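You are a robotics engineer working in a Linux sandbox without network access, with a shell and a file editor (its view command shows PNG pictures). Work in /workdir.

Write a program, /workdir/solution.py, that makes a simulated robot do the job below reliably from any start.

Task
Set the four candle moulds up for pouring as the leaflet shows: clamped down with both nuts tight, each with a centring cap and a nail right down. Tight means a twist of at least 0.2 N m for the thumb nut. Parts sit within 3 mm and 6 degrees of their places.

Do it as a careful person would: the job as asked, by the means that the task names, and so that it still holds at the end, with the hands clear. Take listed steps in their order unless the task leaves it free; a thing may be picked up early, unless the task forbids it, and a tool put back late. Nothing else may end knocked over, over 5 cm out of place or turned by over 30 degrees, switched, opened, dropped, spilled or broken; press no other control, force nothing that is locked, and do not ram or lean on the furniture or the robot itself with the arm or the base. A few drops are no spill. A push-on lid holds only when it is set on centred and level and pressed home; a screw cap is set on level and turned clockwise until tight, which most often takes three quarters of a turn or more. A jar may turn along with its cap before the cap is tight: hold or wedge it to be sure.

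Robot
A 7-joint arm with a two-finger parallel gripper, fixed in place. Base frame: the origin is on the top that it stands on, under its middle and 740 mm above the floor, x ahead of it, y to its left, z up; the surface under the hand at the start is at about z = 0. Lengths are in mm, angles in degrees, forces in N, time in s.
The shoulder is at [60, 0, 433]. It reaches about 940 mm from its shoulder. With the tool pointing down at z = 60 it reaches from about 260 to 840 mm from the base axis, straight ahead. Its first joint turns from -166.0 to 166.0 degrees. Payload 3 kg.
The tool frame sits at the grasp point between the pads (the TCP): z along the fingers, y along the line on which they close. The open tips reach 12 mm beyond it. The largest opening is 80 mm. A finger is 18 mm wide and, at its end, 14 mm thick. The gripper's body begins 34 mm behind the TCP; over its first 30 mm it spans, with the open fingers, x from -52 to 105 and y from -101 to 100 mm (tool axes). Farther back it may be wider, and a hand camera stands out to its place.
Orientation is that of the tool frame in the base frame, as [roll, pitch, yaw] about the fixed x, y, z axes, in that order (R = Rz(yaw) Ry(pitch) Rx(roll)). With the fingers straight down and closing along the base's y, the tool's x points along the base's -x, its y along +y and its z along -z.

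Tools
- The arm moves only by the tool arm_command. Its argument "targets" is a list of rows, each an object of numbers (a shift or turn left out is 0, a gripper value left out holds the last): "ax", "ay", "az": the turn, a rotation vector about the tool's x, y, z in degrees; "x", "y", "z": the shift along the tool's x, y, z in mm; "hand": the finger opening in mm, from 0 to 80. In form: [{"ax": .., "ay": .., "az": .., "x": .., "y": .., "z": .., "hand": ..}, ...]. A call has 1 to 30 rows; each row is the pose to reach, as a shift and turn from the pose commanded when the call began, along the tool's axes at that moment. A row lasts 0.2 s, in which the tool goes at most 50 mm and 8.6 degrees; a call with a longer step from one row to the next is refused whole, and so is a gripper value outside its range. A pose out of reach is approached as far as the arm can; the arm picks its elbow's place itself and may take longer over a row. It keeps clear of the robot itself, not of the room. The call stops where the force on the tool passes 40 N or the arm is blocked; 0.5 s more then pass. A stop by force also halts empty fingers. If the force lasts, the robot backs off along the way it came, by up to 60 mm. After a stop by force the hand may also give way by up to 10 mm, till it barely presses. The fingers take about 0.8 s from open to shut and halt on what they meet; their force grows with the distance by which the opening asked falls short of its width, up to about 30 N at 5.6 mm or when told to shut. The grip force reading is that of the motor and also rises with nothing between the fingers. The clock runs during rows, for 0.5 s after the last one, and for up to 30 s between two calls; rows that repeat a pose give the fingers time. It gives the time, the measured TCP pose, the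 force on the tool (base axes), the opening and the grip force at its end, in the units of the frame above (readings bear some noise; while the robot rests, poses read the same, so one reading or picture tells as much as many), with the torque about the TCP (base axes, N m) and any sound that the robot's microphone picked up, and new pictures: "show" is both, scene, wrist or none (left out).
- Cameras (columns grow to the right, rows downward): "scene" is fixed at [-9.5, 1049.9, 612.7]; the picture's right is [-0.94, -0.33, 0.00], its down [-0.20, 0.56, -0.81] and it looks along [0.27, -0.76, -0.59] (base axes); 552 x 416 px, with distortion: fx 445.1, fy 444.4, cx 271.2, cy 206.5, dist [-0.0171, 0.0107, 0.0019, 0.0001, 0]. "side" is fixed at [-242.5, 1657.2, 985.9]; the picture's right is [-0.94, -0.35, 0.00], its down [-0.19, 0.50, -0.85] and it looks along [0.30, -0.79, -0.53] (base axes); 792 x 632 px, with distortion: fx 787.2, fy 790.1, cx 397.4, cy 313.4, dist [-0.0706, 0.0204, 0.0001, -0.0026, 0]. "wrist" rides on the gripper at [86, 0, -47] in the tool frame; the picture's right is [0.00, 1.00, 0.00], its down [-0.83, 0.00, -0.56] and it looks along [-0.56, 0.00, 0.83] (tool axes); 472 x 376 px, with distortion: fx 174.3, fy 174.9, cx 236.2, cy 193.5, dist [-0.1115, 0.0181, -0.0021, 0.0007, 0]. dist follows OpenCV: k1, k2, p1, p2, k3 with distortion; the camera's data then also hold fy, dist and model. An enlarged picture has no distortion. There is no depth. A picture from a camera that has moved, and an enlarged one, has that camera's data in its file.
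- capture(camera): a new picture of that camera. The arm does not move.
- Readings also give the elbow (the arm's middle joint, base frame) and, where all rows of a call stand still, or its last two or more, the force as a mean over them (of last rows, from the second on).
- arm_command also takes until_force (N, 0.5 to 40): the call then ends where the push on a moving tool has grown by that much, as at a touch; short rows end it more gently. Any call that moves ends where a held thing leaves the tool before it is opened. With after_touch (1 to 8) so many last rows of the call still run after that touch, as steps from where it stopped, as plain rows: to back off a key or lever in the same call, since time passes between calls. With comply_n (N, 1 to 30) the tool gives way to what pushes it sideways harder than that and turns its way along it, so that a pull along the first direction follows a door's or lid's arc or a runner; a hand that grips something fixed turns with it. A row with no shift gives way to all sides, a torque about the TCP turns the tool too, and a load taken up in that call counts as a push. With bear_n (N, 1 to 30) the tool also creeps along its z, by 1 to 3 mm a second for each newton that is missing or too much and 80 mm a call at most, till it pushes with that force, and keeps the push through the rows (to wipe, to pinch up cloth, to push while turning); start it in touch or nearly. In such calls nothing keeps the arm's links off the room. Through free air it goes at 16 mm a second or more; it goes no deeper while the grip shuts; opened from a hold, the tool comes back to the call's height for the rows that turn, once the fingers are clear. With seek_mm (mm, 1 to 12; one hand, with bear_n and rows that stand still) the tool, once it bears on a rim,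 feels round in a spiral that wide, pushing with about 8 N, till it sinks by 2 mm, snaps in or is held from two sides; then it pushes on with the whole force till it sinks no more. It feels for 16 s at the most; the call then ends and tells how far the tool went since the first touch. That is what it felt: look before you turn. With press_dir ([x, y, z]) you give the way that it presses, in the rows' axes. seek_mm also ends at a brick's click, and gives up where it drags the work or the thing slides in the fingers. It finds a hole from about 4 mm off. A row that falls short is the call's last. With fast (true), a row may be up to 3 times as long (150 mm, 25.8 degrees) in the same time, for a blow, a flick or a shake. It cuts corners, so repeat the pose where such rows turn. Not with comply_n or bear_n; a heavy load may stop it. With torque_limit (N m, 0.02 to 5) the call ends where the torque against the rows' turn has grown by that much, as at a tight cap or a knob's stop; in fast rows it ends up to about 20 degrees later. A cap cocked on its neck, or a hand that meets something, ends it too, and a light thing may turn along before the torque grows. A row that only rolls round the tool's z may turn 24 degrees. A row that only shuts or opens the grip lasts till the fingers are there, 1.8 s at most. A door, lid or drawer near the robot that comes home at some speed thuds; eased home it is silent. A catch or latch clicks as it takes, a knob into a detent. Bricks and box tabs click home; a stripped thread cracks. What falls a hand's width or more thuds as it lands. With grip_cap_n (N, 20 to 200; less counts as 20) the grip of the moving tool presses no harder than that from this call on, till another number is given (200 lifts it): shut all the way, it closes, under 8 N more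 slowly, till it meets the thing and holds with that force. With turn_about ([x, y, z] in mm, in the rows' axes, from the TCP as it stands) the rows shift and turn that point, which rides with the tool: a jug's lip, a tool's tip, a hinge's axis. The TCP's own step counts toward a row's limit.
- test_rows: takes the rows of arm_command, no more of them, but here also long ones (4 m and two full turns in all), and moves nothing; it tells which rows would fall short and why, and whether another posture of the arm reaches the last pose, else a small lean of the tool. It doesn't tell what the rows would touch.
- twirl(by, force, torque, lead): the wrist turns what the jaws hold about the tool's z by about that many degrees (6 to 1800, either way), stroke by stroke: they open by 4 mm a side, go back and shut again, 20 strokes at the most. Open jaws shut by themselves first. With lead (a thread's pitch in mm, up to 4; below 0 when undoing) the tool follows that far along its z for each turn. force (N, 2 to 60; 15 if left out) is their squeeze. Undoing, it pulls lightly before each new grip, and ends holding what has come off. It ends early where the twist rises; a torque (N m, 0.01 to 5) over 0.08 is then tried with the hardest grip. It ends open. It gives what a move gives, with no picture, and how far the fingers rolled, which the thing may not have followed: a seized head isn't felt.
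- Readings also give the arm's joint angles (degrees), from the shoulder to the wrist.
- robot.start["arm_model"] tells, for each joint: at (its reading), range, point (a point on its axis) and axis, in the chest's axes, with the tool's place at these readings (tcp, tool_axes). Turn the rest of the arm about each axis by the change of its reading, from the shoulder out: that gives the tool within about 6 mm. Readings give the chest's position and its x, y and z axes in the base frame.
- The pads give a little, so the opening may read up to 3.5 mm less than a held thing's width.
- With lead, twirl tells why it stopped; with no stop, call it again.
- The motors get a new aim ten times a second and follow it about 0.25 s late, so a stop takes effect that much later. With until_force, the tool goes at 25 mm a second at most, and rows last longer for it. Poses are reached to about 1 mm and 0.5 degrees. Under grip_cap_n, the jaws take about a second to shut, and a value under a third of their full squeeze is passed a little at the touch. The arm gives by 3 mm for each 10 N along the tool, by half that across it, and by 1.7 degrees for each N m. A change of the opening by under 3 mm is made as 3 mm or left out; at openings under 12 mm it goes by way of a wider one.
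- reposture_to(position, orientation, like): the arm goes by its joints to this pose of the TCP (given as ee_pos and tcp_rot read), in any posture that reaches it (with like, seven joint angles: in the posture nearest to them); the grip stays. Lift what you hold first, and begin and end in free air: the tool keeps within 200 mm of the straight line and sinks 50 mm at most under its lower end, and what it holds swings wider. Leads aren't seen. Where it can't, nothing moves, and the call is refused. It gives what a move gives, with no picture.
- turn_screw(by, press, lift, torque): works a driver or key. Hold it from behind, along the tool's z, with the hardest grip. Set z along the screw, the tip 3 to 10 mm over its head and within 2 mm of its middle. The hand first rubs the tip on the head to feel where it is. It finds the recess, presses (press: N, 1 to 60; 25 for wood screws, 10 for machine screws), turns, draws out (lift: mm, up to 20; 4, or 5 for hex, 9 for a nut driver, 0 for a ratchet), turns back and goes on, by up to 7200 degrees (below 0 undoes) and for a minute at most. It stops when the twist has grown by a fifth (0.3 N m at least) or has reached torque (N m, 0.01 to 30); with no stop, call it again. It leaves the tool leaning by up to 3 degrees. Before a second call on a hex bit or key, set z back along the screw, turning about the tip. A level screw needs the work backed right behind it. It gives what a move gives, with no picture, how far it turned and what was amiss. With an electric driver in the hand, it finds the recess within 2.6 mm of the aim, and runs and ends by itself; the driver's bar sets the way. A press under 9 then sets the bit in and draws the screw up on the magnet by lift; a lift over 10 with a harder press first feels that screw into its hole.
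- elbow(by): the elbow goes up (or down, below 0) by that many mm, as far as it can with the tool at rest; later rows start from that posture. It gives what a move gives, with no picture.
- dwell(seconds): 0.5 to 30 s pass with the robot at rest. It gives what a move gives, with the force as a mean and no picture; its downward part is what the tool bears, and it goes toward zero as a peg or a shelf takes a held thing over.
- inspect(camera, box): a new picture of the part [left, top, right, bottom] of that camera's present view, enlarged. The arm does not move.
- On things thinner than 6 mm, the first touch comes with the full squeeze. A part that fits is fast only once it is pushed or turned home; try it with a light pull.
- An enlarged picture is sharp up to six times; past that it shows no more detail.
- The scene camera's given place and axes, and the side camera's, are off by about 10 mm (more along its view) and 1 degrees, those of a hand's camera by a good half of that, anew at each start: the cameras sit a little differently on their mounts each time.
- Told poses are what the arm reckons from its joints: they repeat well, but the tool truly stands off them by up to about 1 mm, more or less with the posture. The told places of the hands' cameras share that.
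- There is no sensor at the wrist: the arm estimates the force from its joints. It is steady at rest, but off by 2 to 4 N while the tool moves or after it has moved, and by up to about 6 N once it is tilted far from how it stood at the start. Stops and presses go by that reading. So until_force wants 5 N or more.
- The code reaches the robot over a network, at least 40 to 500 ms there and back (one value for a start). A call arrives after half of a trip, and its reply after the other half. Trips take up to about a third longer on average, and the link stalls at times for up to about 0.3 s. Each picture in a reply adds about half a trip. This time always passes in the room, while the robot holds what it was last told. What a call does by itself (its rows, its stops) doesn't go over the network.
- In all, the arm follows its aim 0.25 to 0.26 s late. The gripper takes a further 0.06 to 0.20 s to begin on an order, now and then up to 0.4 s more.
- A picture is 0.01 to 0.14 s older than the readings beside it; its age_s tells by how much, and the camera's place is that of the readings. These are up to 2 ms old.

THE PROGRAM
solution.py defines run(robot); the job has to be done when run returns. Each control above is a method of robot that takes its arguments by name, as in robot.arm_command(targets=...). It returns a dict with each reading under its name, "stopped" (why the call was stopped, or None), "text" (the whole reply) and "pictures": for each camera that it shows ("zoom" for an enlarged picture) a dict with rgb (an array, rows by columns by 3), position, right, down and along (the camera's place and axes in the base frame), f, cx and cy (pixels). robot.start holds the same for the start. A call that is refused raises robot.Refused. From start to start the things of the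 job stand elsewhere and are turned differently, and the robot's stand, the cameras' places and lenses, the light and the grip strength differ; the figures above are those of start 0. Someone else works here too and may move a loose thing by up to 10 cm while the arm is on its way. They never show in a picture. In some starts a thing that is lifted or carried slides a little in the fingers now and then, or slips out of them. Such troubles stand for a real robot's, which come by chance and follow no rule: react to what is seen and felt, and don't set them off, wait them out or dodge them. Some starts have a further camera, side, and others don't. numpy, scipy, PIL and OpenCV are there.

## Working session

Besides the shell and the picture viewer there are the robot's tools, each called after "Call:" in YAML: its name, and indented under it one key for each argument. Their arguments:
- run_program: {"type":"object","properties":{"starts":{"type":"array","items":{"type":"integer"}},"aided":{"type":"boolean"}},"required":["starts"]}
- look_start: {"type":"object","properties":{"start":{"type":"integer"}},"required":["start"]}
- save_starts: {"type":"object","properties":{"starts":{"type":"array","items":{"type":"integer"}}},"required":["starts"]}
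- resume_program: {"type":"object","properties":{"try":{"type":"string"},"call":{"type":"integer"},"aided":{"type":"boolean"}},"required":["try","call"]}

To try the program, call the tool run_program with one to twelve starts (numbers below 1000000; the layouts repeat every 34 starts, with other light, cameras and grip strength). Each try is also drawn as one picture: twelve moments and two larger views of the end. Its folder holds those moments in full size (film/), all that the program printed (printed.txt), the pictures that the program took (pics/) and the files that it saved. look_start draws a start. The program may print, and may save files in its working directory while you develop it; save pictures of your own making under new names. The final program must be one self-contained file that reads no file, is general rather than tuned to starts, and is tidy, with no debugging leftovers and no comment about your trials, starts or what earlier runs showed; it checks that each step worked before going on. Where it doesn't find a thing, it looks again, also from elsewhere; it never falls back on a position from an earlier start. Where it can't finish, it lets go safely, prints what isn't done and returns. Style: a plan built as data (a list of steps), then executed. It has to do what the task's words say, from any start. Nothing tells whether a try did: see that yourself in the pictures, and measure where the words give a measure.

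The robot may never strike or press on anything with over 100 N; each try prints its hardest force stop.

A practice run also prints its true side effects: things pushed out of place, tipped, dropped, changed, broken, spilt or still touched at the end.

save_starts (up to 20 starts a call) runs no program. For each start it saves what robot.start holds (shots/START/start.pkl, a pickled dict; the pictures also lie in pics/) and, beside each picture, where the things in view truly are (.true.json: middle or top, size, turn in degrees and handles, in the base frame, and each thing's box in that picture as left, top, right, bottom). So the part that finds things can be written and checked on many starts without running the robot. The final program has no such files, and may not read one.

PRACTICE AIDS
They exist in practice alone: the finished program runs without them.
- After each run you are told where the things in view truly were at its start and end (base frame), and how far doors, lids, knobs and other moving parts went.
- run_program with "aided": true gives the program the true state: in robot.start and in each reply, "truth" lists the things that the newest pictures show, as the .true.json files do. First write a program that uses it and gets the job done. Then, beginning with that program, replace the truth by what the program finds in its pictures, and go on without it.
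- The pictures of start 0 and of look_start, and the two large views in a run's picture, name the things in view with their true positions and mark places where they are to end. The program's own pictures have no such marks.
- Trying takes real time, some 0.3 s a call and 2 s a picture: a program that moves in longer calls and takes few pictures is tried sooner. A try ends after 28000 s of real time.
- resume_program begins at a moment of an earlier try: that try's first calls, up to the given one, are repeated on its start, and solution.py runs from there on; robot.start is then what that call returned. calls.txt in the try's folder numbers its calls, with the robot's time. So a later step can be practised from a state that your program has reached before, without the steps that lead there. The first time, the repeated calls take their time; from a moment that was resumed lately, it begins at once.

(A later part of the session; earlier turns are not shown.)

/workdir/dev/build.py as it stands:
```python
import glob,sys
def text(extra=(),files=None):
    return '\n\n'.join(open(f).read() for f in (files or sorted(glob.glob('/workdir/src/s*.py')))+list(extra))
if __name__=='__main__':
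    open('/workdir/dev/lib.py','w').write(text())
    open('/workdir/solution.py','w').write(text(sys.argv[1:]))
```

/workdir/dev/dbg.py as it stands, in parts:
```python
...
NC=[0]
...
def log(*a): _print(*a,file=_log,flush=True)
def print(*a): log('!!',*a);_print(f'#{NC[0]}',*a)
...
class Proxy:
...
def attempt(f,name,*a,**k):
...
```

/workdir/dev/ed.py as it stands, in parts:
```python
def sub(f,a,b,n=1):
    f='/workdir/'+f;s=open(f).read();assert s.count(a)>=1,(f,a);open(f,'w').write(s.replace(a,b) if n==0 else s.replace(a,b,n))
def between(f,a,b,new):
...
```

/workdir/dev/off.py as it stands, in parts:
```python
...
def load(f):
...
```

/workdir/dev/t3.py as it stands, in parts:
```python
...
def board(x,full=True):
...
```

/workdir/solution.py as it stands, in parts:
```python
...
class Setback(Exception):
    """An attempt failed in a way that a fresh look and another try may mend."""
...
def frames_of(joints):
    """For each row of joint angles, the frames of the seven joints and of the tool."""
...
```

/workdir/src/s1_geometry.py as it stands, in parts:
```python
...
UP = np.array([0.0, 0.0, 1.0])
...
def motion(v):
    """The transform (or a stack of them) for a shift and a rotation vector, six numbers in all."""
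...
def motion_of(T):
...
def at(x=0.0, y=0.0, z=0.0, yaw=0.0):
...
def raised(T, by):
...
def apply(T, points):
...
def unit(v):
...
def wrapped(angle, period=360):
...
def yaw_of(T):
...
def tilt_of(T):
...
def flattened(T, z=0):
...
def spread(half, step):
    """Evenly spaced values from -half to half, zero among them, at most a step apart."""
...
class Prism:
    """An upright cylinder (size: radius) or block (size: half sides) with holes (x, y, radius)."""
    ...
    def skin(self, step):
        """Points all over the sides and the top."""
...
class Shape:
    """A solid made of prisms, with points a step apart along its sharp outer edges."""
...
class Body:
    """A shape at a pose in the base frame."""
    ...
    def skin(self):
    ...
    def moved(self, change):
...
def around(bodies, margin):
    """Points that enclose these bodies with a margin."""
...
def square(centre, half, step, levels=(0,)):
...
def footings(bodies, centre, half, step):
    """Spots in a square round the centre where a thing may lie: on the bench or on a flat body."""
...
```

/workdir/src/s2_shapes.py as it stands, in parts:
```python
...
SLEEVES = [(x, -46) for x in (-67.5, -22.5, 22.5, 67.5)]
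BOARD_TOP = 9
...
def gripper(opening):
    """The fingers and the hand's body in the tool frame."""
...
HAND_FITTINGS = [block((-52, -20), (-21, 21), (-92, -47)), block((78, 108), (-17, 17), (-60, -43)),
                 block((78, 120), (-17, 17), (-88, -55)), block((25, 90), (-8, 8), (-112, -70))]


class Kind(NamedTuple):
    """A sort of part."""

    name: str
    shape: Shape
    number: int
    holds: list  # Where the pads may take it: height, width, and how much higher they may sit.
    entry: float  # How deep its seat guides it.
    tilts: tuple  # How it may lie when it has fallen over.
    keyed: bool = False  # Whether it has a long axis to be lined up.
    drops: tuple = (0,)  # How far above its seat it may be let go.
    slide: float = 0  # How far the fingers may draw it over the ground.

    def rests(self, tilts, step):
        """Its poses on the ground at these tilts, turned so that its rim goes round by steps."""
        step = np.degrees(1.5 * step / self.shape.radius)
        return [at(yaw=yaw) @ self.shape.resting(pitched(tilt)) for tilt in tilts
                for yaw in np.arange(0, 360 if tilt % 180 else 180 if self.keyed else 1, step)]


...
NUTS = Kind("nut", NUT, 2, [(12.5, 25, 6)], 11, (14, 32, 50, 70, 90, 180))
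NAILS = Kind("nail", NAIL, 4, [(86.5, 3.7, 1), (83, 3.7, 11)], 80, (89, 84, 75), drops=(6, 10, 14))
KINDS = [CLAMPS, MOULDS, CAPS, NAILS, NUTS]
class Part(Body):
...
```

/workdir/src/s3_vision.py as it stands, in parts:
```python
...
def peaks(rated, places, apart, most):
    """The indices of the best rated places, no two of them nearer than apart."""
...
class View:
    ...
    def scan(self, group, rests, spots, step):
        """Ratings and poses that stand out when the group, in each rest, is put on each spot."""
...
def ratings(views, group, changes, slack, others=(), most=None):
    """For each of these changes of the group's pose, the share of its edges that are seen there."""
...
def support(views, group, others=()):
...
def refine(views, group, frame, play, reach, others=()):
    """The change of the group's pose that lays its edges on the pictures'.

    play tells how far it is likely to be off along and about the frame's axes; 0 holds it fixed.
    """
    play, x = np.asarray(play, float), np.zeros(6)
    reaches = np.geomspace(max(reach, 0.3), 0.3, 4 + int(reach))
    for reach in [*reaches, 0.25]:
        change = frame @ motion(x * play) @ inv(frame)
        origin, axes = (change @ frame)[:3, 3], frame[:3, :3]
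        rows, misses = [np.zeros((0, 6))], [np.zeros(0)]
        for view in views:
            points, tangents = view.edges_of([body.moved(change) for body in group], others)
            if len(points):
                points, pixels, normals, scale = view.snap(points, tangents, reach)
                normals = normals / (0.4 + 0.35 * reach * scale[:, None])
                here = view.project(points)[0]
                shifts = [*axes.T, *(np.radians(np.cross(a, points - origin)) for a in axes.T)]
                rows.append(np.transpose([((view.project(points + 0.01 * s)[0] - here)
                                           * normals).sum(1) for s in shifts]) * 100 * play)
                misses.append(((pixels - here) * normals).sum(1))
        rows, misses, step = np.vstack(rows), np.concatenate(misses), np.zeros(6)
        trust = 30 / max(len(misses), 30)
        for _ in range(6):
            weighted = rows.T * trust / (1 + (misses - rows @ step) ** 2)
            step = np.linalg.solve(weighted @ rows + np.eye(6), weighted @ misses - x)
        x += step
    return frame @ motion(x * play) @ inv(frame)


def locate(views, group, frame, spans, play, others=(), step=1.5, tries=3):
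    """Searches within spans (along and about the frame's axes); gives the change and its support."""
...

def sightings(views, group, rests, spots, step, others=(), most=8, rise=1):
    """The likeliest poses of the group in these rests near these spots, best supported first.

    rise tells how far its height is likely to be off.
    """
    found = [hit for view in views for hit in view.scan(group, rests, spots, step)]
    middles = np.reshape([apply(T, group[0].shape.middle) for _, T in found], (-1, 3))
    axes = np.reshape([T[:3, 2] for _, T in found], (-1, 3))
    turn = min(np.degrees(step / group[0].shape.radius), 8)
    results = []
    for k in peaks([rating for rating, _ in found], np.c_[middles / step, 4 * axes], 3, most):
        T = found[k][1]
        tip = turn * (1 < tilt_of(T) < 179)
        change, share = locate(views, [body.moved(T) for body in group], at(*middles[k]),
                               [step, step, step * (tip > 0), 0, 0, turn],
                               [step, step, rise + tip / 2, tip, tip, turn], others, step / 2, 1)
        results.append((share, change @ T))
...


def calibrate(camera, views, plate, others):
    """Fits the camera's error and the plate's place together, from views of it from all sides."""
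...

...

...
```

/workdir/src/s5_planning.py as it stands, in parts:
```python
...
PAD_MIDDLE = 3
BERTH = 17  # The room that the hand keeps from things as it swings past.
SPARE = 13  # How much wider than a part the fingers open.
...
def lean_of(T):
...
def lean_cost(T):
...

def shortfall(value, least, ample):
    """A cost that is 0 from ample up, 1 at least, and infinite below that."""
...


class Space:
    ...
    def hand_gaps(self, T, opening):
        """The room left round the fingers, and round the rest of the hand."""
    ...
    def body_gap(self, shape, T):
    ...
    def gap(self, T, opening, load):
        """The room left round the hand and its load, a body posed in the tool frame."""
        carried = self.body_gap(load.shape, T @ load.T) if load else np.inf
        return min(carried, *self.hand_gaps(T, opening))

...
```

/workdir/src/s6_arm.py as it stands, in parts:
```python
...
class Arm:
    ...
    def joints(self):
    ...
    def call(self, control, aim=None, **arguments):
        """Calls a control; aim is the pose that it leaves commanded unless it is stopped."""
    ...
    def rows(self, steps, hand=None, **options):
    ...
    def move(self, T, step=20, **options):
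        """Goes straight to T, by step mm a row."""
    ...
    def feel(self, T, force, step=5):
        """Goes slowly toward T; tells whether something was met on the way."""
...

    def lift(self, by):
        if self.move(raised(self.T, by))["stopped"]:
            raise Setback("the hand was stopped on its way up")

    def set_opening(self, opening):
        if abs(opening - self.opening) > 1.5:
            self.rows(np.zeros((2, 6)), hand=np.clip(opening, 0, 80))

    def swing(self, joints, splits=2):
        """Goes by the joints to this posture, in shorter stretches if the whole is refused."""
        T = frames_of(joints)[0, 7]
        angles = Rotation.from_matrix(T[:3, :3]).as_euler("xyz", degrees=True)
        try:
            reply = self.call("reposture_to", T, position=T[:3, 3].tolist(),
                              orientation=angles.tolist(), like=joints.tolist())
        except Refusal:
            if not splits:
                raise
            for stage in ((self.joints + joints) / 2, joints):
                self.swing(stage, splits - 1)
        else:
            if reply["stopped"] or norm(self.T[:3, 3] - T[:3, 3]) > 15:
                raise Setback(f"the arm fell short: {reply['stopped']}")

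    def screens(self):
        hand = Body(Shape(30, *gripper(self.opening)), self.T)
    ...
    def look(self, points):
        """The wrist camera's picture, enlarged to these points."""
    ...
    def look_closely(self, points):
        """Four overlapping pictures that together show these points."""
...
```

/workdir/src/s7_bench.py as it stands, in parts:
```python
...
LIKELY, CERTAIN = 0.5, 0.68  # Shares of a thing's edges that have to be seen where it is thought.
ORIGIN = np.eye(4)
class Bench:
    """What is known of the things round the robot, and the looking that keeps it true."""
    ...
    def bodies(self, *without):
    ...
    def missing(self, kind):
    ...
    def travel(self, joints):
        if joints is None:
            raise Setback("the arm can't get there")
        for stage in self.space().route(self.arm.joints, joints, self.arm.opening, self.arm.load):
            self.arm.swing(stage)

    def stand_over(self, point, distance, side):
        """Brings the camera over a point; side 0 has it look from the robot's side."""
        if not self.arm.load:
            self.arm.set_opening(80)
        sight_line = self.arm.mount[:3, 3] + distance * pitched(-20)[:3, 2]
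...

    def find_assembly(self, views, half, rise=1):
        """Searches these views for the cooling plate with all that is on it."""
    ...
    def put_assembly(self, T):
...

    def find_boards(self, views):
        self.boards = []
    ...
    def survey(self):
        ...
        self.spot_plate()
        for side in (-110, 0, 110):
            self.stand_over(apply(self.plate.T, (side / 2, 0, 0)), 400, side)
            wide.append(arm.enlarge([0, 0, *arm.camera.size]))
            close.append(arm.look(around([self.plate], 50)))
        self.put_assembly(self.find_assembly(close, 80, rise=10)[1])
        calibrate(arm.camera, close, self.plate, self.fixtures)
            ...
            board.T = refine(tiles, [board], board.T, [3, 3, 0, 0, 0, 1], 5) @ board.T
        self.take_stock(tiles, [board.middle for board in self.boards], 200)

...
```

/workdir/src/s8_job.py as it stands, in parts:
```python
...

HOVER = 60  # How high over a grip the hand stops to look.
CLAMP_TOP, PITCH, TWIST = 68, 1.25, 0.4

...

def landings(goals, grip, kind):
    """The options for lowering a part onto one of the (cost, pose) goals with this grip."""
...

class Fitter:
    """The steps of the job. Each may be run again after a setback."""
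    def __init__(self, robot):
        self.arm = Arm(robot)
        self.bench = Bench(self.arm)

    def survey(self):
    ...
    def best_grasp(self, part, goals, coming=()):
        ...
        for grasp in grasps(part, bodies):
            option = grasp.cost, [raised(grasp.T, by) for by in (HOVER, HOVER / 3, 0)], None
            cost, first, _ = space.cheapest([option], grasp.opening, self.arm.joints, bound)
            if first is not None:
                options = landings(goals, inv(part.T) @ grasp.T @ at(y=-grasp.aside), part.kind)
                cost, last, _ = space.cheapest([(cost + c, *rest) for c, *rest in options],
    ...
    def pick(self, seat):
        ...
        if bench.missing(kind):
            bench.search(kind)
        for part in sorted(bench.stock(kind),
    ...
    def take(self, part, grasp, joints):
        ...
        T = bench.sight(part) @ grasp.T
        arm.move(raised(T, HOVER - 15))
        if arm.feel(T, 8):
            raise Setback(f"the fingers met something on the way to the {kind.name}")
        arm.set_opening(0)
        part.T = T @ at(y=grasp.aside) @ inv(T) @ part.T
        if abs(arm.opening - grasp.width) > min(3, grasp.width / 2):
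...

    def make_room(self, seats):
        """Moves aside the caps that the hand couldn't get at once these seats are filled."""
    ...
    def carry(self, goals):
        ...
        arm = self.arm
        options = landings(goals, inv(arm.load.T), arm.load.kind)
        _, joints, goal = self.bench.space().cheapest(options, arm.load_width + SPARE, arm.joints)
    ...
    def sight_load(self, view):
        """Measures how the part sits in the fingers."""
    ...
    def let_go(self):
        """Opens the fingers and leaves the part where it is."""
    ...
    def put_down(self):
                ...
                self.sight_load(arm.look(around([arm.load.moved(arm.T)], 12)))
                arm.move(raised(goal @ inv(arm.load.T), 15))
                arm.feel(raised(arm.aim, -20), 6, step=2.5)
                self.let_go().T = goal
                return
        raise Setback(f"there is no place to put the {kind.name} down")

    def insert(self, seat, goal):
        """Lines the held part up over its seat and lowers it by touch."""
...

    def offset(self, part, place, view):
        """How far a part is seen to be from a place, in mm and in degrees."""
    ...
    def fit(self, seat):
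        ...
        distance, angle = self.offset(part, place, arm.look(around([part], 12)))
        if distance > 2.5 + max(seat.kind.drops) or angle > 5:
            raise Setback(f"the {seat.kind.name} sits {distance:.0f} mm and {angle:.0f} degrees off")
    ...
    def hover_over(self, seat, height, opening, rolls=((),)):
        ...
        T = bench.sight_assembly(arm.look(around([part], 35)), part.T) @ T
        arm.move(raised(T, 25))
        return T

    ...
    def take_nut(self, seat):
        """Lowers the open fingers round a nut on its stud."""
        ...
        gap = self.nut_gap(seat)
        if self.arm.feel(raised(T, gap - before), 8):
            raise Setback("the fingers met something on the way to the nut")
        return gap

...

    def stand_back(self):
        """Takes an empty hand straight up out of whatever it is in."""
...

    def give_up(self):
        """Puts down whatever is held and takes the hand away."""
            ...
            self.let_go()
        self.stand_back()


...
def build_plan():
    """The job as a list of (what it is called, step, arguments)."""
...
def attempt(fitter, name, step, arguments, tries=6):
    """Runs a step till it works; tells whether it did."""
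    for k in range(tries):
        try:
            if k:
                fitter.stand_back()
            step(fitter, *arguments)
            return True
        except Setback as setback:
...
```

```bash
cd /workdir && cat > /tmp/e.py <<'EOF'
import sys;sys.path.insert(0,'/workdir/dev')
from ed import *
# geometry
f='src/s1_geometry.py'
open('/workdir/'+f,'a').write('''

def perches(bodies, centre, half, step, reach):
    """Spots in a square round the centre where a thing may have come to rest on these bodies."""
    cloud, spots = np.vstack([body.skin for body in bodies]), square(centre, half, step)
    for level in (40, 75):
        tree = cKDTree(cloud[cloud[:, 2] > level - 10, :2])
        spots[tree.query(spots[:, :2], distance_upper_bound=reach)[0] < reach, 2] = level
    return spots[spots[:, 2] > 0]
''')
f='src/s2_shapes.py'
sub(f,'''

class Kind(''','''
HAND = Shape(30, *gripper(50), *HAND_FITTINGS)


class Kind(''')
sub(f,"(-112, -70))]\n\nHAND","(-112, -70))]\nHAND")
sub(f,"80, (89, 84, 75), drops=(6, 10, 14))","80, (89, 84, 75, 60, 45),\n             drops=(6, 10, 14, 25, 40))")
# vision
f='src/s3_vision.py'
between(f,'def sightings(','def calibrate(','''def sightings(views, group, rests, spots, step, others=(), most=8, rise=0):
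    """The likeliest poses of the group in these rests near these spots, best supported first.

    rise tells how far above or below the spots it may be.
    """
    found = [(*hit, view.eye) for view in views for hit in view.scan(group, rests, spots, step)]
    if not found:
        return []
    rated, poses, eyes = map(np.array, zip(*found))
    middles = np.array([apply(T, group[0].shape.middle) for T in poses])
    turn = min(np.degrees(step / group[0].shape.radius), 8)
    results = []
    for k in peaks(rated, np.c_[middles / step, 4 * poses[:, :3, 2]], 3, most):
        slides = motion(np.outer(spread(rise, step), np.r_[unit(eyes[k] - middles[k]), 0, 0, 0]))
        shares = ratings(views, [body.moved(poses[k]) for body in group], slides, step, most=100)
        T = slides[shares.argmax()] @ poses[k]
        tip = turn * (1 < tilt_of(T) < 179)
        change, share = locate(views, [body.moved(T) for body in group],
                               slides[shares.argmax()] @ at(*middles[k]),
                               [step, step, step * (tip > 0), 0, 0, turn],
                               [step, step, 1 + (rise + tip) / 2, tip, tip, turn], others, step / 2, 1)
        results.append((share, change @ T))
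    return sorted(results, key=lambda result: -result[0])


''')
# planning
f='src/s5_planning.py'
sub(f,"BERTH = 17","TALLEST = 100  # The hand swings above this height, so it misses things that have been moved.\nBERTH = 17")
sub(f,"def shortfall(",'''def lowest(T, load=None):
    """The height of the lowest point of the hand and its load, a body posed in the tool frame."""
    return apply(T, np.vstack([HAND.skin, load.skin]) if load else HAND.skin)[:, 2].min()


def aloft(T, load=None):
    """The pose straight above this one from which the hand may swing."""
    return raised(T, max(TALLEST + BERTH + 11 - lowest(T, load), 0))


def shortfall(''')
sub(f,'''        """The room left round the hand and its load, a body posed in the tool frame."""
        carried = self.body_gap(load.shape, T @ load.T) if load else np.inf
        return min(carried, *self.hand_gaps(T, opening))''','''        """The room left round a swinging hand and its load."""
        carried = self.body_gap(load.shape, T @ load.T) if load else np.inf
        return min(carried, *self.hand_gaps(T, opening), lowest(T, load) - TALLEST)''')
# arm
f='src/s6_arm.py'
between(f,"    def lift(","    def set_opening",'''    def lift(self, by):
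        if self.move(raised(self.T, by))["stopped"]:
            raise Setback("the hand was stopped on its way up")

    def rise(self):
        """Goes straight up to where the hand may swing."""
        by = aloft(self.T, self.load)[2, 3] - self.T[2, 3]
        if by > 3:
            self.lift(by)

''')
between(f,"    def swing(","    def screens",'''    def swing(self, joints, splits=2):
        """Goes by the joints to this posture; a short stretch that is refused is gone straight."""
        T = frames_of(joints)[0, 7]
        angles = Rotation.from_matrix(T[:3, :3]).as_euler("xyz", degrees=True)
        try:
            reply = self.call("reposture_to", T, position=T[:3, 3].tolist(),
                              orientation=angles.tolist(), like=joints.tolist())
        except Refusal:
            if splits:
                self.swing((self.joints + joints) / 2, splits - 1)
                return self.swing(joints, splits - 1)
            reply = self.move(T, 10)
        if reply["stopped"] or norm(motion_of(inv(T) @ self.T)) > 15:
            raise Setback(f"the arm fell short: {reply['stopped']}")

''')
# bench
f='src/s7_bench.py'
sub(f,'''            raise Setback("the arm can't get there")
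''','''            raise Setback("the arm can't get there")
        self.arm.rise()
''')
sub(f,'''        if not self.arm.load:
            self.arm.set_opening(80)''','''        self.arm.rise()
        if not self.arm.load:
            self.arm.set_opening(80)''')
between(f,"    def find_assembly(","    def find_boards",'''    def riders(self, base):
        """The plate or a board, with all that is on it."""
        parts = [part for part in self.loose if base.distance([part.middle * [1, 1, 0] + UP]) < 0]
        return (self.assembly if base is self.plate else [base]) + parts

    def shift(self, base, T):
        change = flattened(T) @ inv(base.T)
        for body in self.riders(base):
            body.T = change @ body.T

    def track(self, base, views, half, rise=0):
        """Searches these views for the plate or a board, within half of where it was."""
        found = sightings(views, [body.moved(inv(base.T)) for body in self.riders(base)],
                          [at(yaw=yaw_of(base.T) + yaw) for yaw in spread(60, 3)],
                          square(base.middle, half, 5), 5, self.fixtures, most=4, rise=rise)
        if found and found[0][0] > 0.4:
            self.shift(base, found[0][1])

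    def circle(self):
        """Takes the camera round, high over the plate, and stops at three sides."""
        for side in (-110, 0, 110):
            self.stand_over(apply(self.plate.T, (side / 2, 0, 0)), 400, side)
            yield

    def review(self):
        """Finds the plate and the boards again, as someone may have moved them."""
        bases = [self.plate, *self.boards]
        views = [[self.arm.look(around([base], 100)) for base in bases] for _ in self.circle()]
        for base, its_views in zip(bases, zip(*views)):
            self.track(base, its_views, 130)

''')
sub(f,'''        for side in (-110, 0, 110):
            self.stand_over(apply(self.plate.T, (side / 2, 0, 0)), 400, side)
            wide''','''        for _ in self.circle():
            wide''')
sub(f,"self.put_assembly(self.find_assembly(close, 80, rise=10)[1])","self.track(self.plate, close, 80, rise=10)")
between(f,"        self.take_stock(tiles,",None,'''        spots = np.vstack([footings(self.bodies(), board.middle, 190, 3) for board in self.boards])
        for kind in KINDS:
            self.take_stock(kind, tiles, spots)

    def rating(self, part, views):
        """How well these views bear a part out. A nail mustn't be a stretch of some longer edge."""
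        if any(map(part.overlaps, self.bodies(part))):
            return 0
        share = support(views, [part], self.bodies(part))
        if part.kind is NAILS and tilt_of(part.T) > 30:
            slides = [part.T @ at(z=by) @ inv(part.T) for by in (-50, 50)]
            share = min(share, 0.45 + share - ratings(views, [part], np.array(slides), 0.2).max())
        return share

    def candidates(self, kind, views, spots, step, tilts, guesses=()):
        """The parts that these views seem to show, each with its rating, likeliest first."""
        model, others = Body(kind.shape, ORIGIN), self.bodies()
        poses = [T for _, T in sightings(views, [model], kind.rests(tilts, step), spots, step, others,
                                         12 + 4 * self.missing(kind), rise=21 * any(tilts))]
        parts = []
        for T in [*guesses, *poses[:8]]:
            change, _ = locate(views, [model.moved(T)], at(*model.moved(T).middle), [3, 3, 3, 0, 0, 0],
                               [2, 2, 2, 3, 3, 3 * kind.keyed], others, tries=1)
            parts.append(Part(kind, change @ T))
        return sorted(((self.rating(part, views), part) for part in parts), key=lambda c: -c[0])

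    def take_stock(self, kind, views, spots, guesses=()):
        """Searches these views for the missing parts of a kind: standing ones, then fallen ones."""
        if kind is NAILS:
            guesses = [*guesses, *(self.boards[0].T @ at(*sleeve, BOARD_TOP) for sleeve in SLEEVES)]
        for tilts, least in (([0], CERTAIN), ([0, *kind.tilts], 0.45)):
            found = self.candidates(kind, views, spots, 3, tilts, guesses)
            for share, part in found[:self.missing(kind) + 2]:
                if share > least and not any(map(part.overlaps, self.loose)):
                    self.loose += [part] if least == CERTAIN else self.examine(part)
                if not self.missing(kind):
                    return

    def examine(self, part):
        """Looks at a supposed part from near by; gives it, as it lies, in a list if it is there."""
        views, kind = [], part.kind
        for side in (-100, 0, 100):
            self.stand_over(part.middle, 170 + kind.shape.radius, side)
            views.append(self.arm.look(around([part], 20)))
        step = max(1.5, kind.shape.radius / 25)
        spots = square(part.middle, 12, step, [part.skin[:, 2].min()])
        found = self.candidates(kind, views, spots, step, [0, *kind.tilts], [part.T])
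        return [part for share, part in found[:1] if share > 0.58]

    def search(self, kind, seat):
        """Looks for missing parts: under the hand, over the whole kit, and then all round it."""
        places = [T[:3, 3] for T in (self.arm.T, self.plate.T, *(board.T for board in self.boards))]
        places = [places[k] * [1, 1, 0] for k in peaks(-norm(places - places[0], axis=1),
                                                       np.array(places)[:, :2], 50, 4)]
        for distance, sides in ((330, (-70, 70)), (430, (0, 150))):
            for centre in places:
                views = []
                for side in sides:
                    self.stand_over(centre, distance, side)
                    views += self.arm.look_closely(square(centre, distance / 2, 50))
                area = self.bodies(*self.fixtures), centre, 0.6 * distance, 3
                spots = np.vstack([footings(*area), perches(*area, 0.7 * kind.shape.radius)])
                self.take_stock(kind, views, spots, [seat])
                if not self.missing(kind):
                    return

    def sight(self, part):
        """Corrects a loose part's pose from where the hand is; forgets it if it is gone."""
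        last, tip = part.T, 5 if tilt_of(part.T) > 5 else 0.7
        turn = np.degrees(2 / part.shape.radius) * (part.kind.keyed or tip > 1)
        change, share = locate([self.arm.look(around([part], 12))], [part], at(*part.middle),
                               [6, 6, 0, 0, 0, turn], [3, 3, 0.3, tip, tip, turn], self.bodies(part))
        if share < LIKELY:
            self.review()
            if norm(motion_of(inv(last) @ part.T)) < 4:
                self.loose.remove(part)
            raise Setback(f"the {part.kind.name} isn't where it was")
        part.T = change @ part.T
        return change

    def sight_assembly(self, view, place):
        """Corrects the plate's pose from a view of a place on it; gives the change at that place."""
        change, share = locate([view], self.assembly, place, [4, 4, 0, 0, 0, 1],
                               [2, 2, 1, 0, 0, 0.4], self.bodies(*self.assembly))
        if share < LIKELY:
            self.review()
            raise Setback("the cooling plate isn't where it was")
        self.shift(self.plate, change @ self.plate.T)
        return change
''')
# job
f='src/s8_job.py'
sub(f,"HOVER = 60  # How high over a grip the hand stops to look.\n","HOVER = 45  # How high over a part the hand stands to look at it closely.\nNUDGES = [(0, 0), (0, 0), (0.7, 0), (-0.7, 0), (0, 0.7), (0, -0.7)]  # Tried when a part catches.\n")
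between(f,"def landings(","class Fitter",'''def descent(T, load=None):
    """Poses on the way straight down to T."""
    height = aloft(T, load)[2, 3] - T[2, 3]
    return [raised(T, by) for by in (max(height, HOVER), 20, 0)]


def landings(goals, load):
    """The options for lowering a load onto one of the (cost, pose) goals."""
    tools = [(cost, goal @ inv(load.T), goal) for cost, goal in goals]
    return [(cost + lean_cost(T), descent(T, load), goal) for cost, T, goal in tools
            if lean_of(T) < 85]


''')
sub(f,"option = grasp.cost, [raised(grasp.T, by) for by in (HOVER, HOVER / 3, 0)], None","option = grasp.cost, descent(grasp.T), None")
sub(f,"landings(goals, inv(part.T) @ grasp.T @ at(y=-grasp.aside), part.kind)","landings(goals, part.moved(at(y=grasp.aside) @ inv(grasp.T)))")
sub(f,"landings(goals, inv(arm.load.T), arm.load.kind)","landings(goals, arm.load)")
sub(f,'''            option = grasp.cost, descent''','''            repeats = sum(norm(motion_of(inv(T) @ grasp.T)) < 25 for T in self.failed_grasps)
            option = grasp.cost + 2 * repeats, descent''')
sub(f,"        self.bench = Bench(self.arm)\n","        self.bench, self.failed_grasps = Bench(self.arm), []\n")
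sub(f,"bench.search(kind)","bench.search(kind, bench.plate.T @ seat.T)")
between(f,"        arm.move(raised(T, HOVER - 15))\n        if arm.feel(T, 8):","    def make_room",'''        self.failed_grasps.append(T)
        if arm.feel(T, 8):
            bench.review()
            raise Setback(f"the fingers met something on the way to the {kind.name}")
        arm.set_opening(0)
        part.T = T @ at(y=grasp.aside) @ inv(T) @ part.T
        if abs(arm.opening - grasp.width) > min(3, grasp.width / 2):
            arm.set_opening(grasp.opening)
            raise Setback(f"the fingers didn't close on the {kind.name}")
        self.failed_grasps.pop()
        bench.loose.remove(part)
        arm.load, arm.load_width = Part(kind, inv(T) @ part.T), grasp.width
        arm.rise()

''')
sub(f,"HOVER - 15","HOVER",0)
sub(f,"                arm.move(raised(goal @ inv(arm.load.T), 15))\n                arm.feel(raised(arm.aim, -20), 6, step=2.5)\n                self.let_go().T = goal\n","                self.lower(raised(goal @ inv(arm.load.T), 15))\n                arm.feel(raised(arm.aim, -20), 6, step=2.5)\n                self.let_go().T = goal\n")
between(f,"    def insert(","    def offset(",'''    def lower(self, T):
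        """Goes down to T through what should be free air."""
        if self.arm.feel(T, 9):
            self.bench.review()
            raise Setback("the hand met something on its way down")

    def insert(self, seat, goal):
        """Lines the held part up over its seat and lowers it by touch."""
        arm, kind = self.arm, seat.kind
        depth = seat.T[2, 3] + kind.entry - goal[2, 3]
        for _ in range(3):
            mouth = square(goal[:2, 3], 25, 25, [goal[2, 3] + depth - 10])
            view = arm.look(np.vstack([around([arm.load.moved(arm.T)], 12), mouth]))
            self.sight_load(view)
            goal = self.bench.sight_assembly(view, goal) @ goal
            tool = goal @ inv(arm.load.T)
            if norm(motion_of(inv(arm.T) @ raised(tool, depth + 18))) < 4:
                break
            self.lower(raised(tool, depth + 18))
        for nudge in NUDGES:
            self.lower(at(*nudge, depth + 5) @ tool)
            bottom = at(*nudge, 0 if kind is NAILS else -3) @ tool
            arm.feel(bottom, 7, step=2.5)
            for _ in range(3):
                if 1.5 < arm.T[2, 3] - tool[2, 3] < depth - 2:
                    arm.feel(bottom, 15, step=2.5)
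            short = arm.T[2, 3] - tool[2, 3]
            if short < 2.5:
                return goal
            arm.lift(depth + 5 - short)
        raise Setback(f"the {kind.name} stopped {short:.0f} mm above its seat")

''')
sub(f,'''        if arm.feel(T, 8):
            bench.review()
            raise Setback(f"the fingers met something on the way to the {kind.name}")
''','''        self.lower(T)
''')
sub(f,'''        if self.arm.feel(raised(T, gap - before), 8):
            raise Setback("the fingers met something on the way to the nut")
''','''        self.lower(raised(T, gap - before))
''')
sub(f,"        arm.move(raised(T, 25))\n","        self.lower(raised(T, 25))\n")
sub(f,"[raised(T, HOVER), T, *(T @","[*descent(T), *(T @")
sub(f,"if distance > 2.5 + max(seat.kind.drops) or angle > 5:","if distance > (16 if seat.kind is NAILS else 2.5) or angle > 5:")
between(f,"    def stand_back(","    def give_up","")
sub(f,"        self.stand_back()\n","        self.arm.rise()\n")
sub(f,"            if k:\n                fitter.stand_back()\n","")
sub(f,"for k in range(tries):","for _ in range(tries):")
sub(f,"tries=6","tries=8")
EOF
python3 /tmp/e.py; cat > dev/resume.py <<'EOF'
"""resume.py RUN STEPINDEX|NAME [extra.py]: builds a solution.py that goes on from that step; prints the call number."""
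import sys,pickle,base64;sys.path.insert(0,'/workdir/dev')
from build import text
S=pickle.load(open(f'/workdir/runs/{sys.argv[1]}/states.pkl','rb'))
s=[x for x in S if x['name']==sys.argv[2]][0]
src=text(['/workdir/dev/dbg.py'])+f'''
import base64
STATE=pickle.loads(base64.b64decode({base64.b64encode(pickle.dumps(s))!r}))
'''+open('/workdir/dev/res.py').read()+''.join(open(f).read() for f in sys.argv[3:])
open('/workdir/solution.py','w').write(src);print('call',s['call'])
EOF
cat > dev/res.py <<'EOF'
def unpack(x):
    if not x:return None
    if isinstance(x[0],str):
        k=[k for k in KINDS if k.shape is globals()[x[0]]]
        return Part(k[0],x[1]) if k else Body(globals()[x[0]],x[1])
    return Body(Shape(x[0][0],*[Prism(q['z0'],q['z1'],q['size'],q['centre'],q['holes']) for q in x[0][1]]),x[1])
def restore(robot):
    p=Proxy(robot);NC[0]=STATE['call'];r=dict(p.dwell(seconds=.5));r['pictures']={c:p.capture(camera=c)['pictures'][c] for c in('scene','wrist')};p.start=r
    f=Fitter(p);b=f.bench;f.arm.camera.error=STATE['error'];b.plate=unpack(STATE['plate']);b.fitted={k:unpack(v) for k,v in STATE['fitted'].items()}
    for k in('boards','fences','loose'):setattr(b,k,[unpack(x) for x in STATE[k]])
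    f.arm.load=unpack(STATE['load']);f.arm.load_width=STATE['width'];return f
def main(f,plan):
    for e in plan:
        if not attempt(f,*e):break
def run(robot):
    try:
        plan=build_plan();main(restore(robot),plan[[e[0] for e in plan].index(STATE['name']):])
    except Exception:print(traceback.format_exc()[-900:])
EOF
cat > dev/x6.py <<'EOF'
def main(f,plan):
    arm=f.arm
    def tz(n=4):
        v=[arm.call('dwell',seconds=.5)['torque'][2] for _ in range(n)];return np.array(v)
    def truth():
        r=arm.robot.capture(camera='scene');t=r['truth'];t=t['things'] if isinstance(t,dict) else t
        return [(x['name'][:7],x['centre'][2],x['yaw']) for x in t if x['name'] in('thumb nut','cooling plate')]
    for name,step,(seat,) in plan[:4]:
        f.take_nut(seat);print(name,truth())
        for k in range(5):
            arm.move(arm.aim@at(yaw=-40));arm.set_opening(0);a=tz();y=yaw_of(arm.T)
            r=arm.rows([[0,0,0,0,0,3*(i+1)] for i in range(27)],torque_limit=.3);d=wrapped(y-yaw_of(arm.T));b=tz()
            if r['stopped']:
                arm.rows([[0,0,0,0,0,2*(i+1)] for i in range(5)]);d=wrapped(y-yaw_of(arm.T));b=np.r_[b,tz()]
            arm.set_opening(38);c=tz();print('rolled %.0f'%d,(r['stopped'] or '')[:18],a,b,c,truth());arm.move(arm.aim@at(yaw=40-d))
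            if r['stopped']:break
        arm.lift(45)
EOF
python3 dev/build.py; python3 dev/resume.py 012_start0 "tighten nut 1" dev/x6.py;  export OMP_NUM_THREADS=1 OPENBLAS_NUM_THREADS=1; nohup python3 dev/mock.py 0 12 21 14 17 11 33 6 > /tmp/m1.txt 2>&1 &
```

```text
call 316
```

Call:
resume_program:
  try: "012_start0"
  call: 316
  aided: true

```text
start 0: the program ran to its end; ended at 925 s after 20 calls; force stops 0; side effects: none; picture: runs/013_start0/film.png
truly, at the start (base frame, mm): cooling plate middle [257.0, 368.0, 43.0], turned -98.0 degrees; single mould middle [297.0, 179.0, 43.0], turned -91.0 degrees; centring cap middle [202.0, 182.0, 21.0], turned -91.0 degrees; long nail middle [274.0, 688.0, 59.0], turned -90.0 degrees; single mould middle [311.0, 97.0, 43.0], turned -7.0 degrees; centring cap middle [200.0, 100.0, 21.0], turned -91.0 degrees; long nail middle [274.0, 643.0, 59.0], turned -90.0 degrees; single mould middle [392.0, 177.0, 43.0], turned -91.0 degrees; centring cap middle [198.0, 18.0, 21.0], turned -91.0 degrees; long nail middle [274.0, 598.0, 59.0], turned -90.0 degrees; single mould middle [390.0, 95.0, 43.0], turned -91.0 degrees; centring cap middle [293.0, 15.0, 21.0], turned -91.0 degrees; long nail middle [274.0, 553.0, 59.0], turned -90.0 degrees; clamp plate middle [382.0, 620.0, 25.0], turned -90.0 degrees; thumb nut middle [201.0, 686.0, 17.0], turned -119.0 degrees; thumb nut middle [212.0, 575.0, 17.0], turned -90.0 degrees
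truly, at the end (base frame, mm): cooling plate middle [257.0, 367.0, 43.0], turned -98.0 degrees; single mould middle [299.0, 399.0, 44.0], turned -50.0 degrees; centring cap middle [202.0, 182.0, 21.0], turned -91.0 degrees; long nail middle [284.0, 705.0, 59.0], turned -98.0 degrees; single mould middle [226.0, 410.0, 44.0], turned -167.0 degrees; centring cap middle [200.0, 100.0, 21.0], turned -91.0 degrees; long nail middle [278.0, 658.0, 59.0], turned -98.0 degrees; single mould middle [289.0, 325.0, 44.0], turned -57.0 degrees; centring cap middle [198.0, 18.0, 21.0], turned -91.0 degrees; long nail middle [273.0, 613.0, 59.0], turned -98.0 degrees; single mould middle [216.0, 336.0, 44.0], turned -39.0 degrees; centring cap middle [293.0, 15.0, 21.0], turned -91.0 degrees; long nail middle [270.0, 570.0, 59.0], turned -120.0 degrees; clamp plate middle [257.0, 367.0, 78.0], turned -99.0 degrees; thumb nut middle [258.0, 309.0, 81.0], turned 179.0 degrees; thumb nut middle [207.0, 600.0, 17.0], turned -98.0 degrees
#336 Traceback (most recent call last):
  File "solution.py", line 1750, in run
    plan=build_plan();main(restore(robot),plan[[e[0] for e in plan].index(STATE['name']):])
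                      ~~~~^^^^^^^^^^^^^^^^^^^^^^^^^^^^^^^^^^^^^^^^^^^^^^^^^^^^^^^^^^^^^^^^^
  File "solution.py", line 1760, in main
    f.take_nut(seat);print(name,truth())
    ~~~~~~~~~~^^^^^^
  File "solution.py", line 1573, in take_nut
    T = self.hover_over(seat, 14, 38, rolls=((-70, 70), (-40, 40), (-20, 20), ()))
  File "solution.py", line 1557, in hover_over
    T = bench.sight_assembly(arm.look(around([part], 35)), part.T) @ T
        ~~~~~~~~~~~~~~~~~~~~^^^^^^^^^^^^^^^^^^^^^^^^^^^^^^^^^^^^^^
  File "solution.py", line 1306, in sight_assembly
    raise Setback("the cooling plate isn't where it was")
<run_path>.Setback: the cooling plate isn't where it was
```

```bash
cd /workdir && cat /tmp/m1.txt; cat > dev/x6.py <<'EOF'
def tighten(f,seat):
    arm=f.arm
    def tz(n=3):
        v=[arm.call('dwell',seconds=.5)['torque'][2] for _ in range(n)];return np.array(v)
    def truth():
        r=arm.robot.capture(camera='wrist');t=r['truth'];t=t['things'] if isinstance(t,dict) else t
        return [(x['name'][:7],x['centre'][2],x['yaw']) for x in t if x['name'] in('thumb nut','cooling plate')]
    f.take_nut(seat);log('TT',seat.name,truth())
    for k in range(6):
        arm.move(arm.aim@at(yaw=-40));arm.set_opening(0);a=tz();y=yaw_of(arm.T)
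        r=arm.rows([[0,0,0,0,0,3*(i+1)] for i in range(27)],torque_limit=.3);d=wrapped(y-yaw_of(arm.T));b=tz()
        if r['stopped']:
            arm.rows([[0,0,0,0,0,2*(i+1)] for i in range(5)]);d=wrapped(y-yaw_of(arm.T));b=np.r_[b,tz()]
        arm.set_opening(38);c=tz();log('TT rolled %.0f'%d,(r['stopped'] or '')[:18],a,b,c,truth());arm.move(arm.aim@at(yaw=40-d))
        if r['stopped']:break
    arm.lift(45)
Fitter.tighten=tighten
EOF
python3 dev/build.py dev/dbg.py dev/x6.py
```

```text
0 ca8s26?(5) nu15(4) ca8s26(5) ca15 ca25 | 58 2903 102s
12 caX? ca15s13(6) nu8 nu35(4) ca15(4) ca25(4) | 62 3304 188s
21 ca45s26?(12) nu45(5) ca25(4) ca45s26(12) ca25(5) | 64 3415 153s
14 caX? ca45(5) nu8 ca45(5) ca45(4) | 61 3102 196s
```

Call:
run_program:
  starts: [0,1]
  aided: true

```text
start 0: the program ran to its end; ended at 168 s after 87 calls; force stops 0; side effects: none; picture: runs/014_start0/film.png
truly, at the start (base frame, mm): cooling plate middle [257.0, 368.0, 43.0], turned -98.0 degrees; single mould middle [297.0, 179.0, 43.0], turned -91.0 degrees; centring cap middle [202.0, 182.0, 21.0], turned -91.0 degrees; long nail middle [274.0, 688.0, 59.0], turned -90.0 degrees; single mould middle [311.0, 97.0, 43.0], turned -7.0 degrees; centring cap middle [200.0, 100.0, 21.0], turned -91.0 degrees; long nail middle [274.0, 643.0, 59.0], turned -90.0 degrees; single mould middle [392.0, 177.0, 43.0], turned -91.0 degrees; centring cap middle [198.0, 18.0, 21.0], turned -91.0 degrees; long nail middle [274.0, 598.0, 59.0], turned -90.0 degrees; single mould middle [390.0, 95.0, 43.0], turned -91.0 degrees; centring cap middle [293.0, 15.0, 21.0], turned -91.0 degrees; long nail middle [274.0, 553.0, 59.0], turned -90.0 degrees; clamp plate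 middle [382.0, 620.0, 25.0], turned -90.0 degrees; thumb nut middle [201.0, 686.0, 17.0], turned -119.0 degrees; thumb nut middle [212.0, 575.0, 17.0], turned -90.0 degrees
truly, at the end (base frame, mm): cooling plate middle [257.0, 368.0, 43.0], turned -98.0 degrees; single mould middle [296.0, 179.0, 43.0], turned -91.0 degrees; centring cap middle [202.0, 182.0, 21.0], turned -91.0 degrees; long nail middle [274.0, 688.0, 59.0], turned -90.0 degrees; single mould middle [311.0, 97.0, 43.0], turned -7.0 degrees; centring cap middle [200.0, 100.0, 21.0], turned -91.0 degrees; long nail middle [274.0, 643.0, 59.0], turned -90.0 degrees; single mould middle [288.0, 326.0, 44.0], turned -54.0 degrees; centring cap middle [198.0, 18.0, 21.0], turned -91.0 degrees; long nail middle [274.0, 598.0, 59.0], turned -90.0 degrees; single mould middle [215.0, 336.0, 44.0], turned -68.0 degrees; centring cap middle [293.0, 15.0, 21.0], turned -91.0 degrees; long nail middle [274.0, 553.0, 59.0], turned -90.0 degrees; clamp plate middle [382.0, 620.0, 25.0], turned -90.0 degrees; thumb nut middle [201.0, 686.0, 17.0], turned -119.0 degrees; thumb nut middle [212.0, 575.0, 17.0], turned -90.0 degrees
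#83 fit mould 3: the arm has no clear way there
#83 fit mould 3: the arm has no clear way there
#83 fit mould 3: the arm has no clear way there
#83 fit mould 3: the arm has no clear way there
#83 fit mould 3: the arm has no clear way there
#83 fit mould 3: the arm has no clear way there
#83 fit mould 3: the arm has no clear way there
#83 fit mould 3: the arm has no clear way there
#87 Not done: fit mould 3, fit mould 4, make room round the plate, fit clamp plate, fit nut 1, fit nut 2, run nut 2 down, run nut 1 down, tighten nut 1, tighten nut 2, tighten nut 1, tighten nut 2, fit cap 1, fit cap 2, fit cap 3, fit cap 4, fit nail 1, fit nail 2, fit nail 3, fit nail 4, press nail 1 home, press nail 2 home, press nail 3 home, press nail 4 home, check the set-up

start 1: the program ran to its end; ended at 1414 s after 557 calls; force stops 0; side effects: none; picture: runs/014_start1/film.png
truly, at the start (base frame, mm): cooling plate middle [436.0, 89.0, 43.0], turned -133.0 degrees; single mould middle [356.0, -90.0, 43.0], turned -140.0 degrees; centring cap middle [296.0, -17.0, 21.0], turned -140.0 degrees; long nail middle [688.0, 298.0, 59.0], turned -136.0 degrees; single mould middle [293.0, -143.0, 43.0], turned -140.0 degrees; centring cap middle [232.0, -70.0, 21.0], turned -140.0 degrees; long nail middle [656.0, 266.0, 59.0], turned -136.0 degrees; single mould middle [417.0, -163.0, 43.0], turned -140.0 degrees; centring cap middle [169.0, -122.0, 21.0], turned -140.0 degrees; long nail middle [624.0, 235.0, 59.0], turned -136.0 degrees; single mould middle [354.0, -216.0, 43.0], turned -140.0 degrees; centring cap middle [230.0, -195.0, 21.0], turned -140.0 degrees; long nail middle [592.0, 203.0, 59.0], turned -136.0 degrees; clamp plate middle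 [715.0, 173.0, 25.0], turned -136.0 degrees; thumb nut middle [633.0, 353.0, 17.0], turned 2.0 degrees; thumb nut middle [528.0, 243.0, 17.0], turned -143.0 degrees
truly, at the end (base frame, mm): cooling plate middle [435.0, 88.0, 43.0], turned -134.0 degrees; single mould middle [487.0, 90.0, 44.0], turned -97.0 degrees; centring cap middle [382.0, 87.0, 80.0], turned -134.0 degrees; long nail middle [688.0, 298.0, 59.0], turned -136.0 degrees; single mould middle [433.0, 141.0, 44.0], turned 30.0 degrees; centring cap middle [232.0, -70.0, 21.0], turned -140.0 degrees; long nail middle [656.0, 266.0, 59.0], turned -136.0 degrees; single mould middle [388.0, -156.0, 43.0], turned -137.0 degrees; centring cap middle [169.0, -122.0, 21.0], turned -140.0 degrees; long nail middle [624.0, 235.0, 59.0], turned -136.0 degrees; single mould middle [435.0, 36.0, 44.0], turned -79.0 degrees; centring cap middle [435.0, 36.0, 83.0], turned 46.0 degrees; long nail middle [593.0, 203.0, 59.0], turned -136.0 degrees; clamp plate middle [434.0, 89.0, 78.0], turned -134.0 degrees; thumb nut middle [373.0, 23.0, 76.0], turned 32.0 degrees; thumb nut middle [497.0, 153.0, 76.0], turned 145.0 degrees
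#57 fit mould 1: the mould isn't where it was
#117 fit mould 3: the mould isn't where it was
#219 fit nut 2: the hand met something on its way down
#451 fit cap 2: the cap sits 3 mm and 0 degrees off
#466 fit cap 2: the cap sits 3 mm and 0 degrees off
#481 fit cap 2: the cap sits 4 mm and 0 degrees off
#496 fit cap 2: the cap sits 3 mm and 0 degrees off
#511 fit cap 2: the cap sits 3 mm and 0 degrees off
#527 fit cap 2: the cap sits 3 mm and 0 degrees off
#542 fit cap 2: the cap sits 3 mm and 0 degrees off
#557 fit cap 2: the cap sits 4 mm and 0 degrees off
#557 Not done: fit cap 2, fit cap 3, fit cap 4, fit nail 1, fit nail 2, fit nail 3, fit nail 4, press nail 1 home, press nail 2 home, press nail 3 home, press nail 4 home, check the set-up
```

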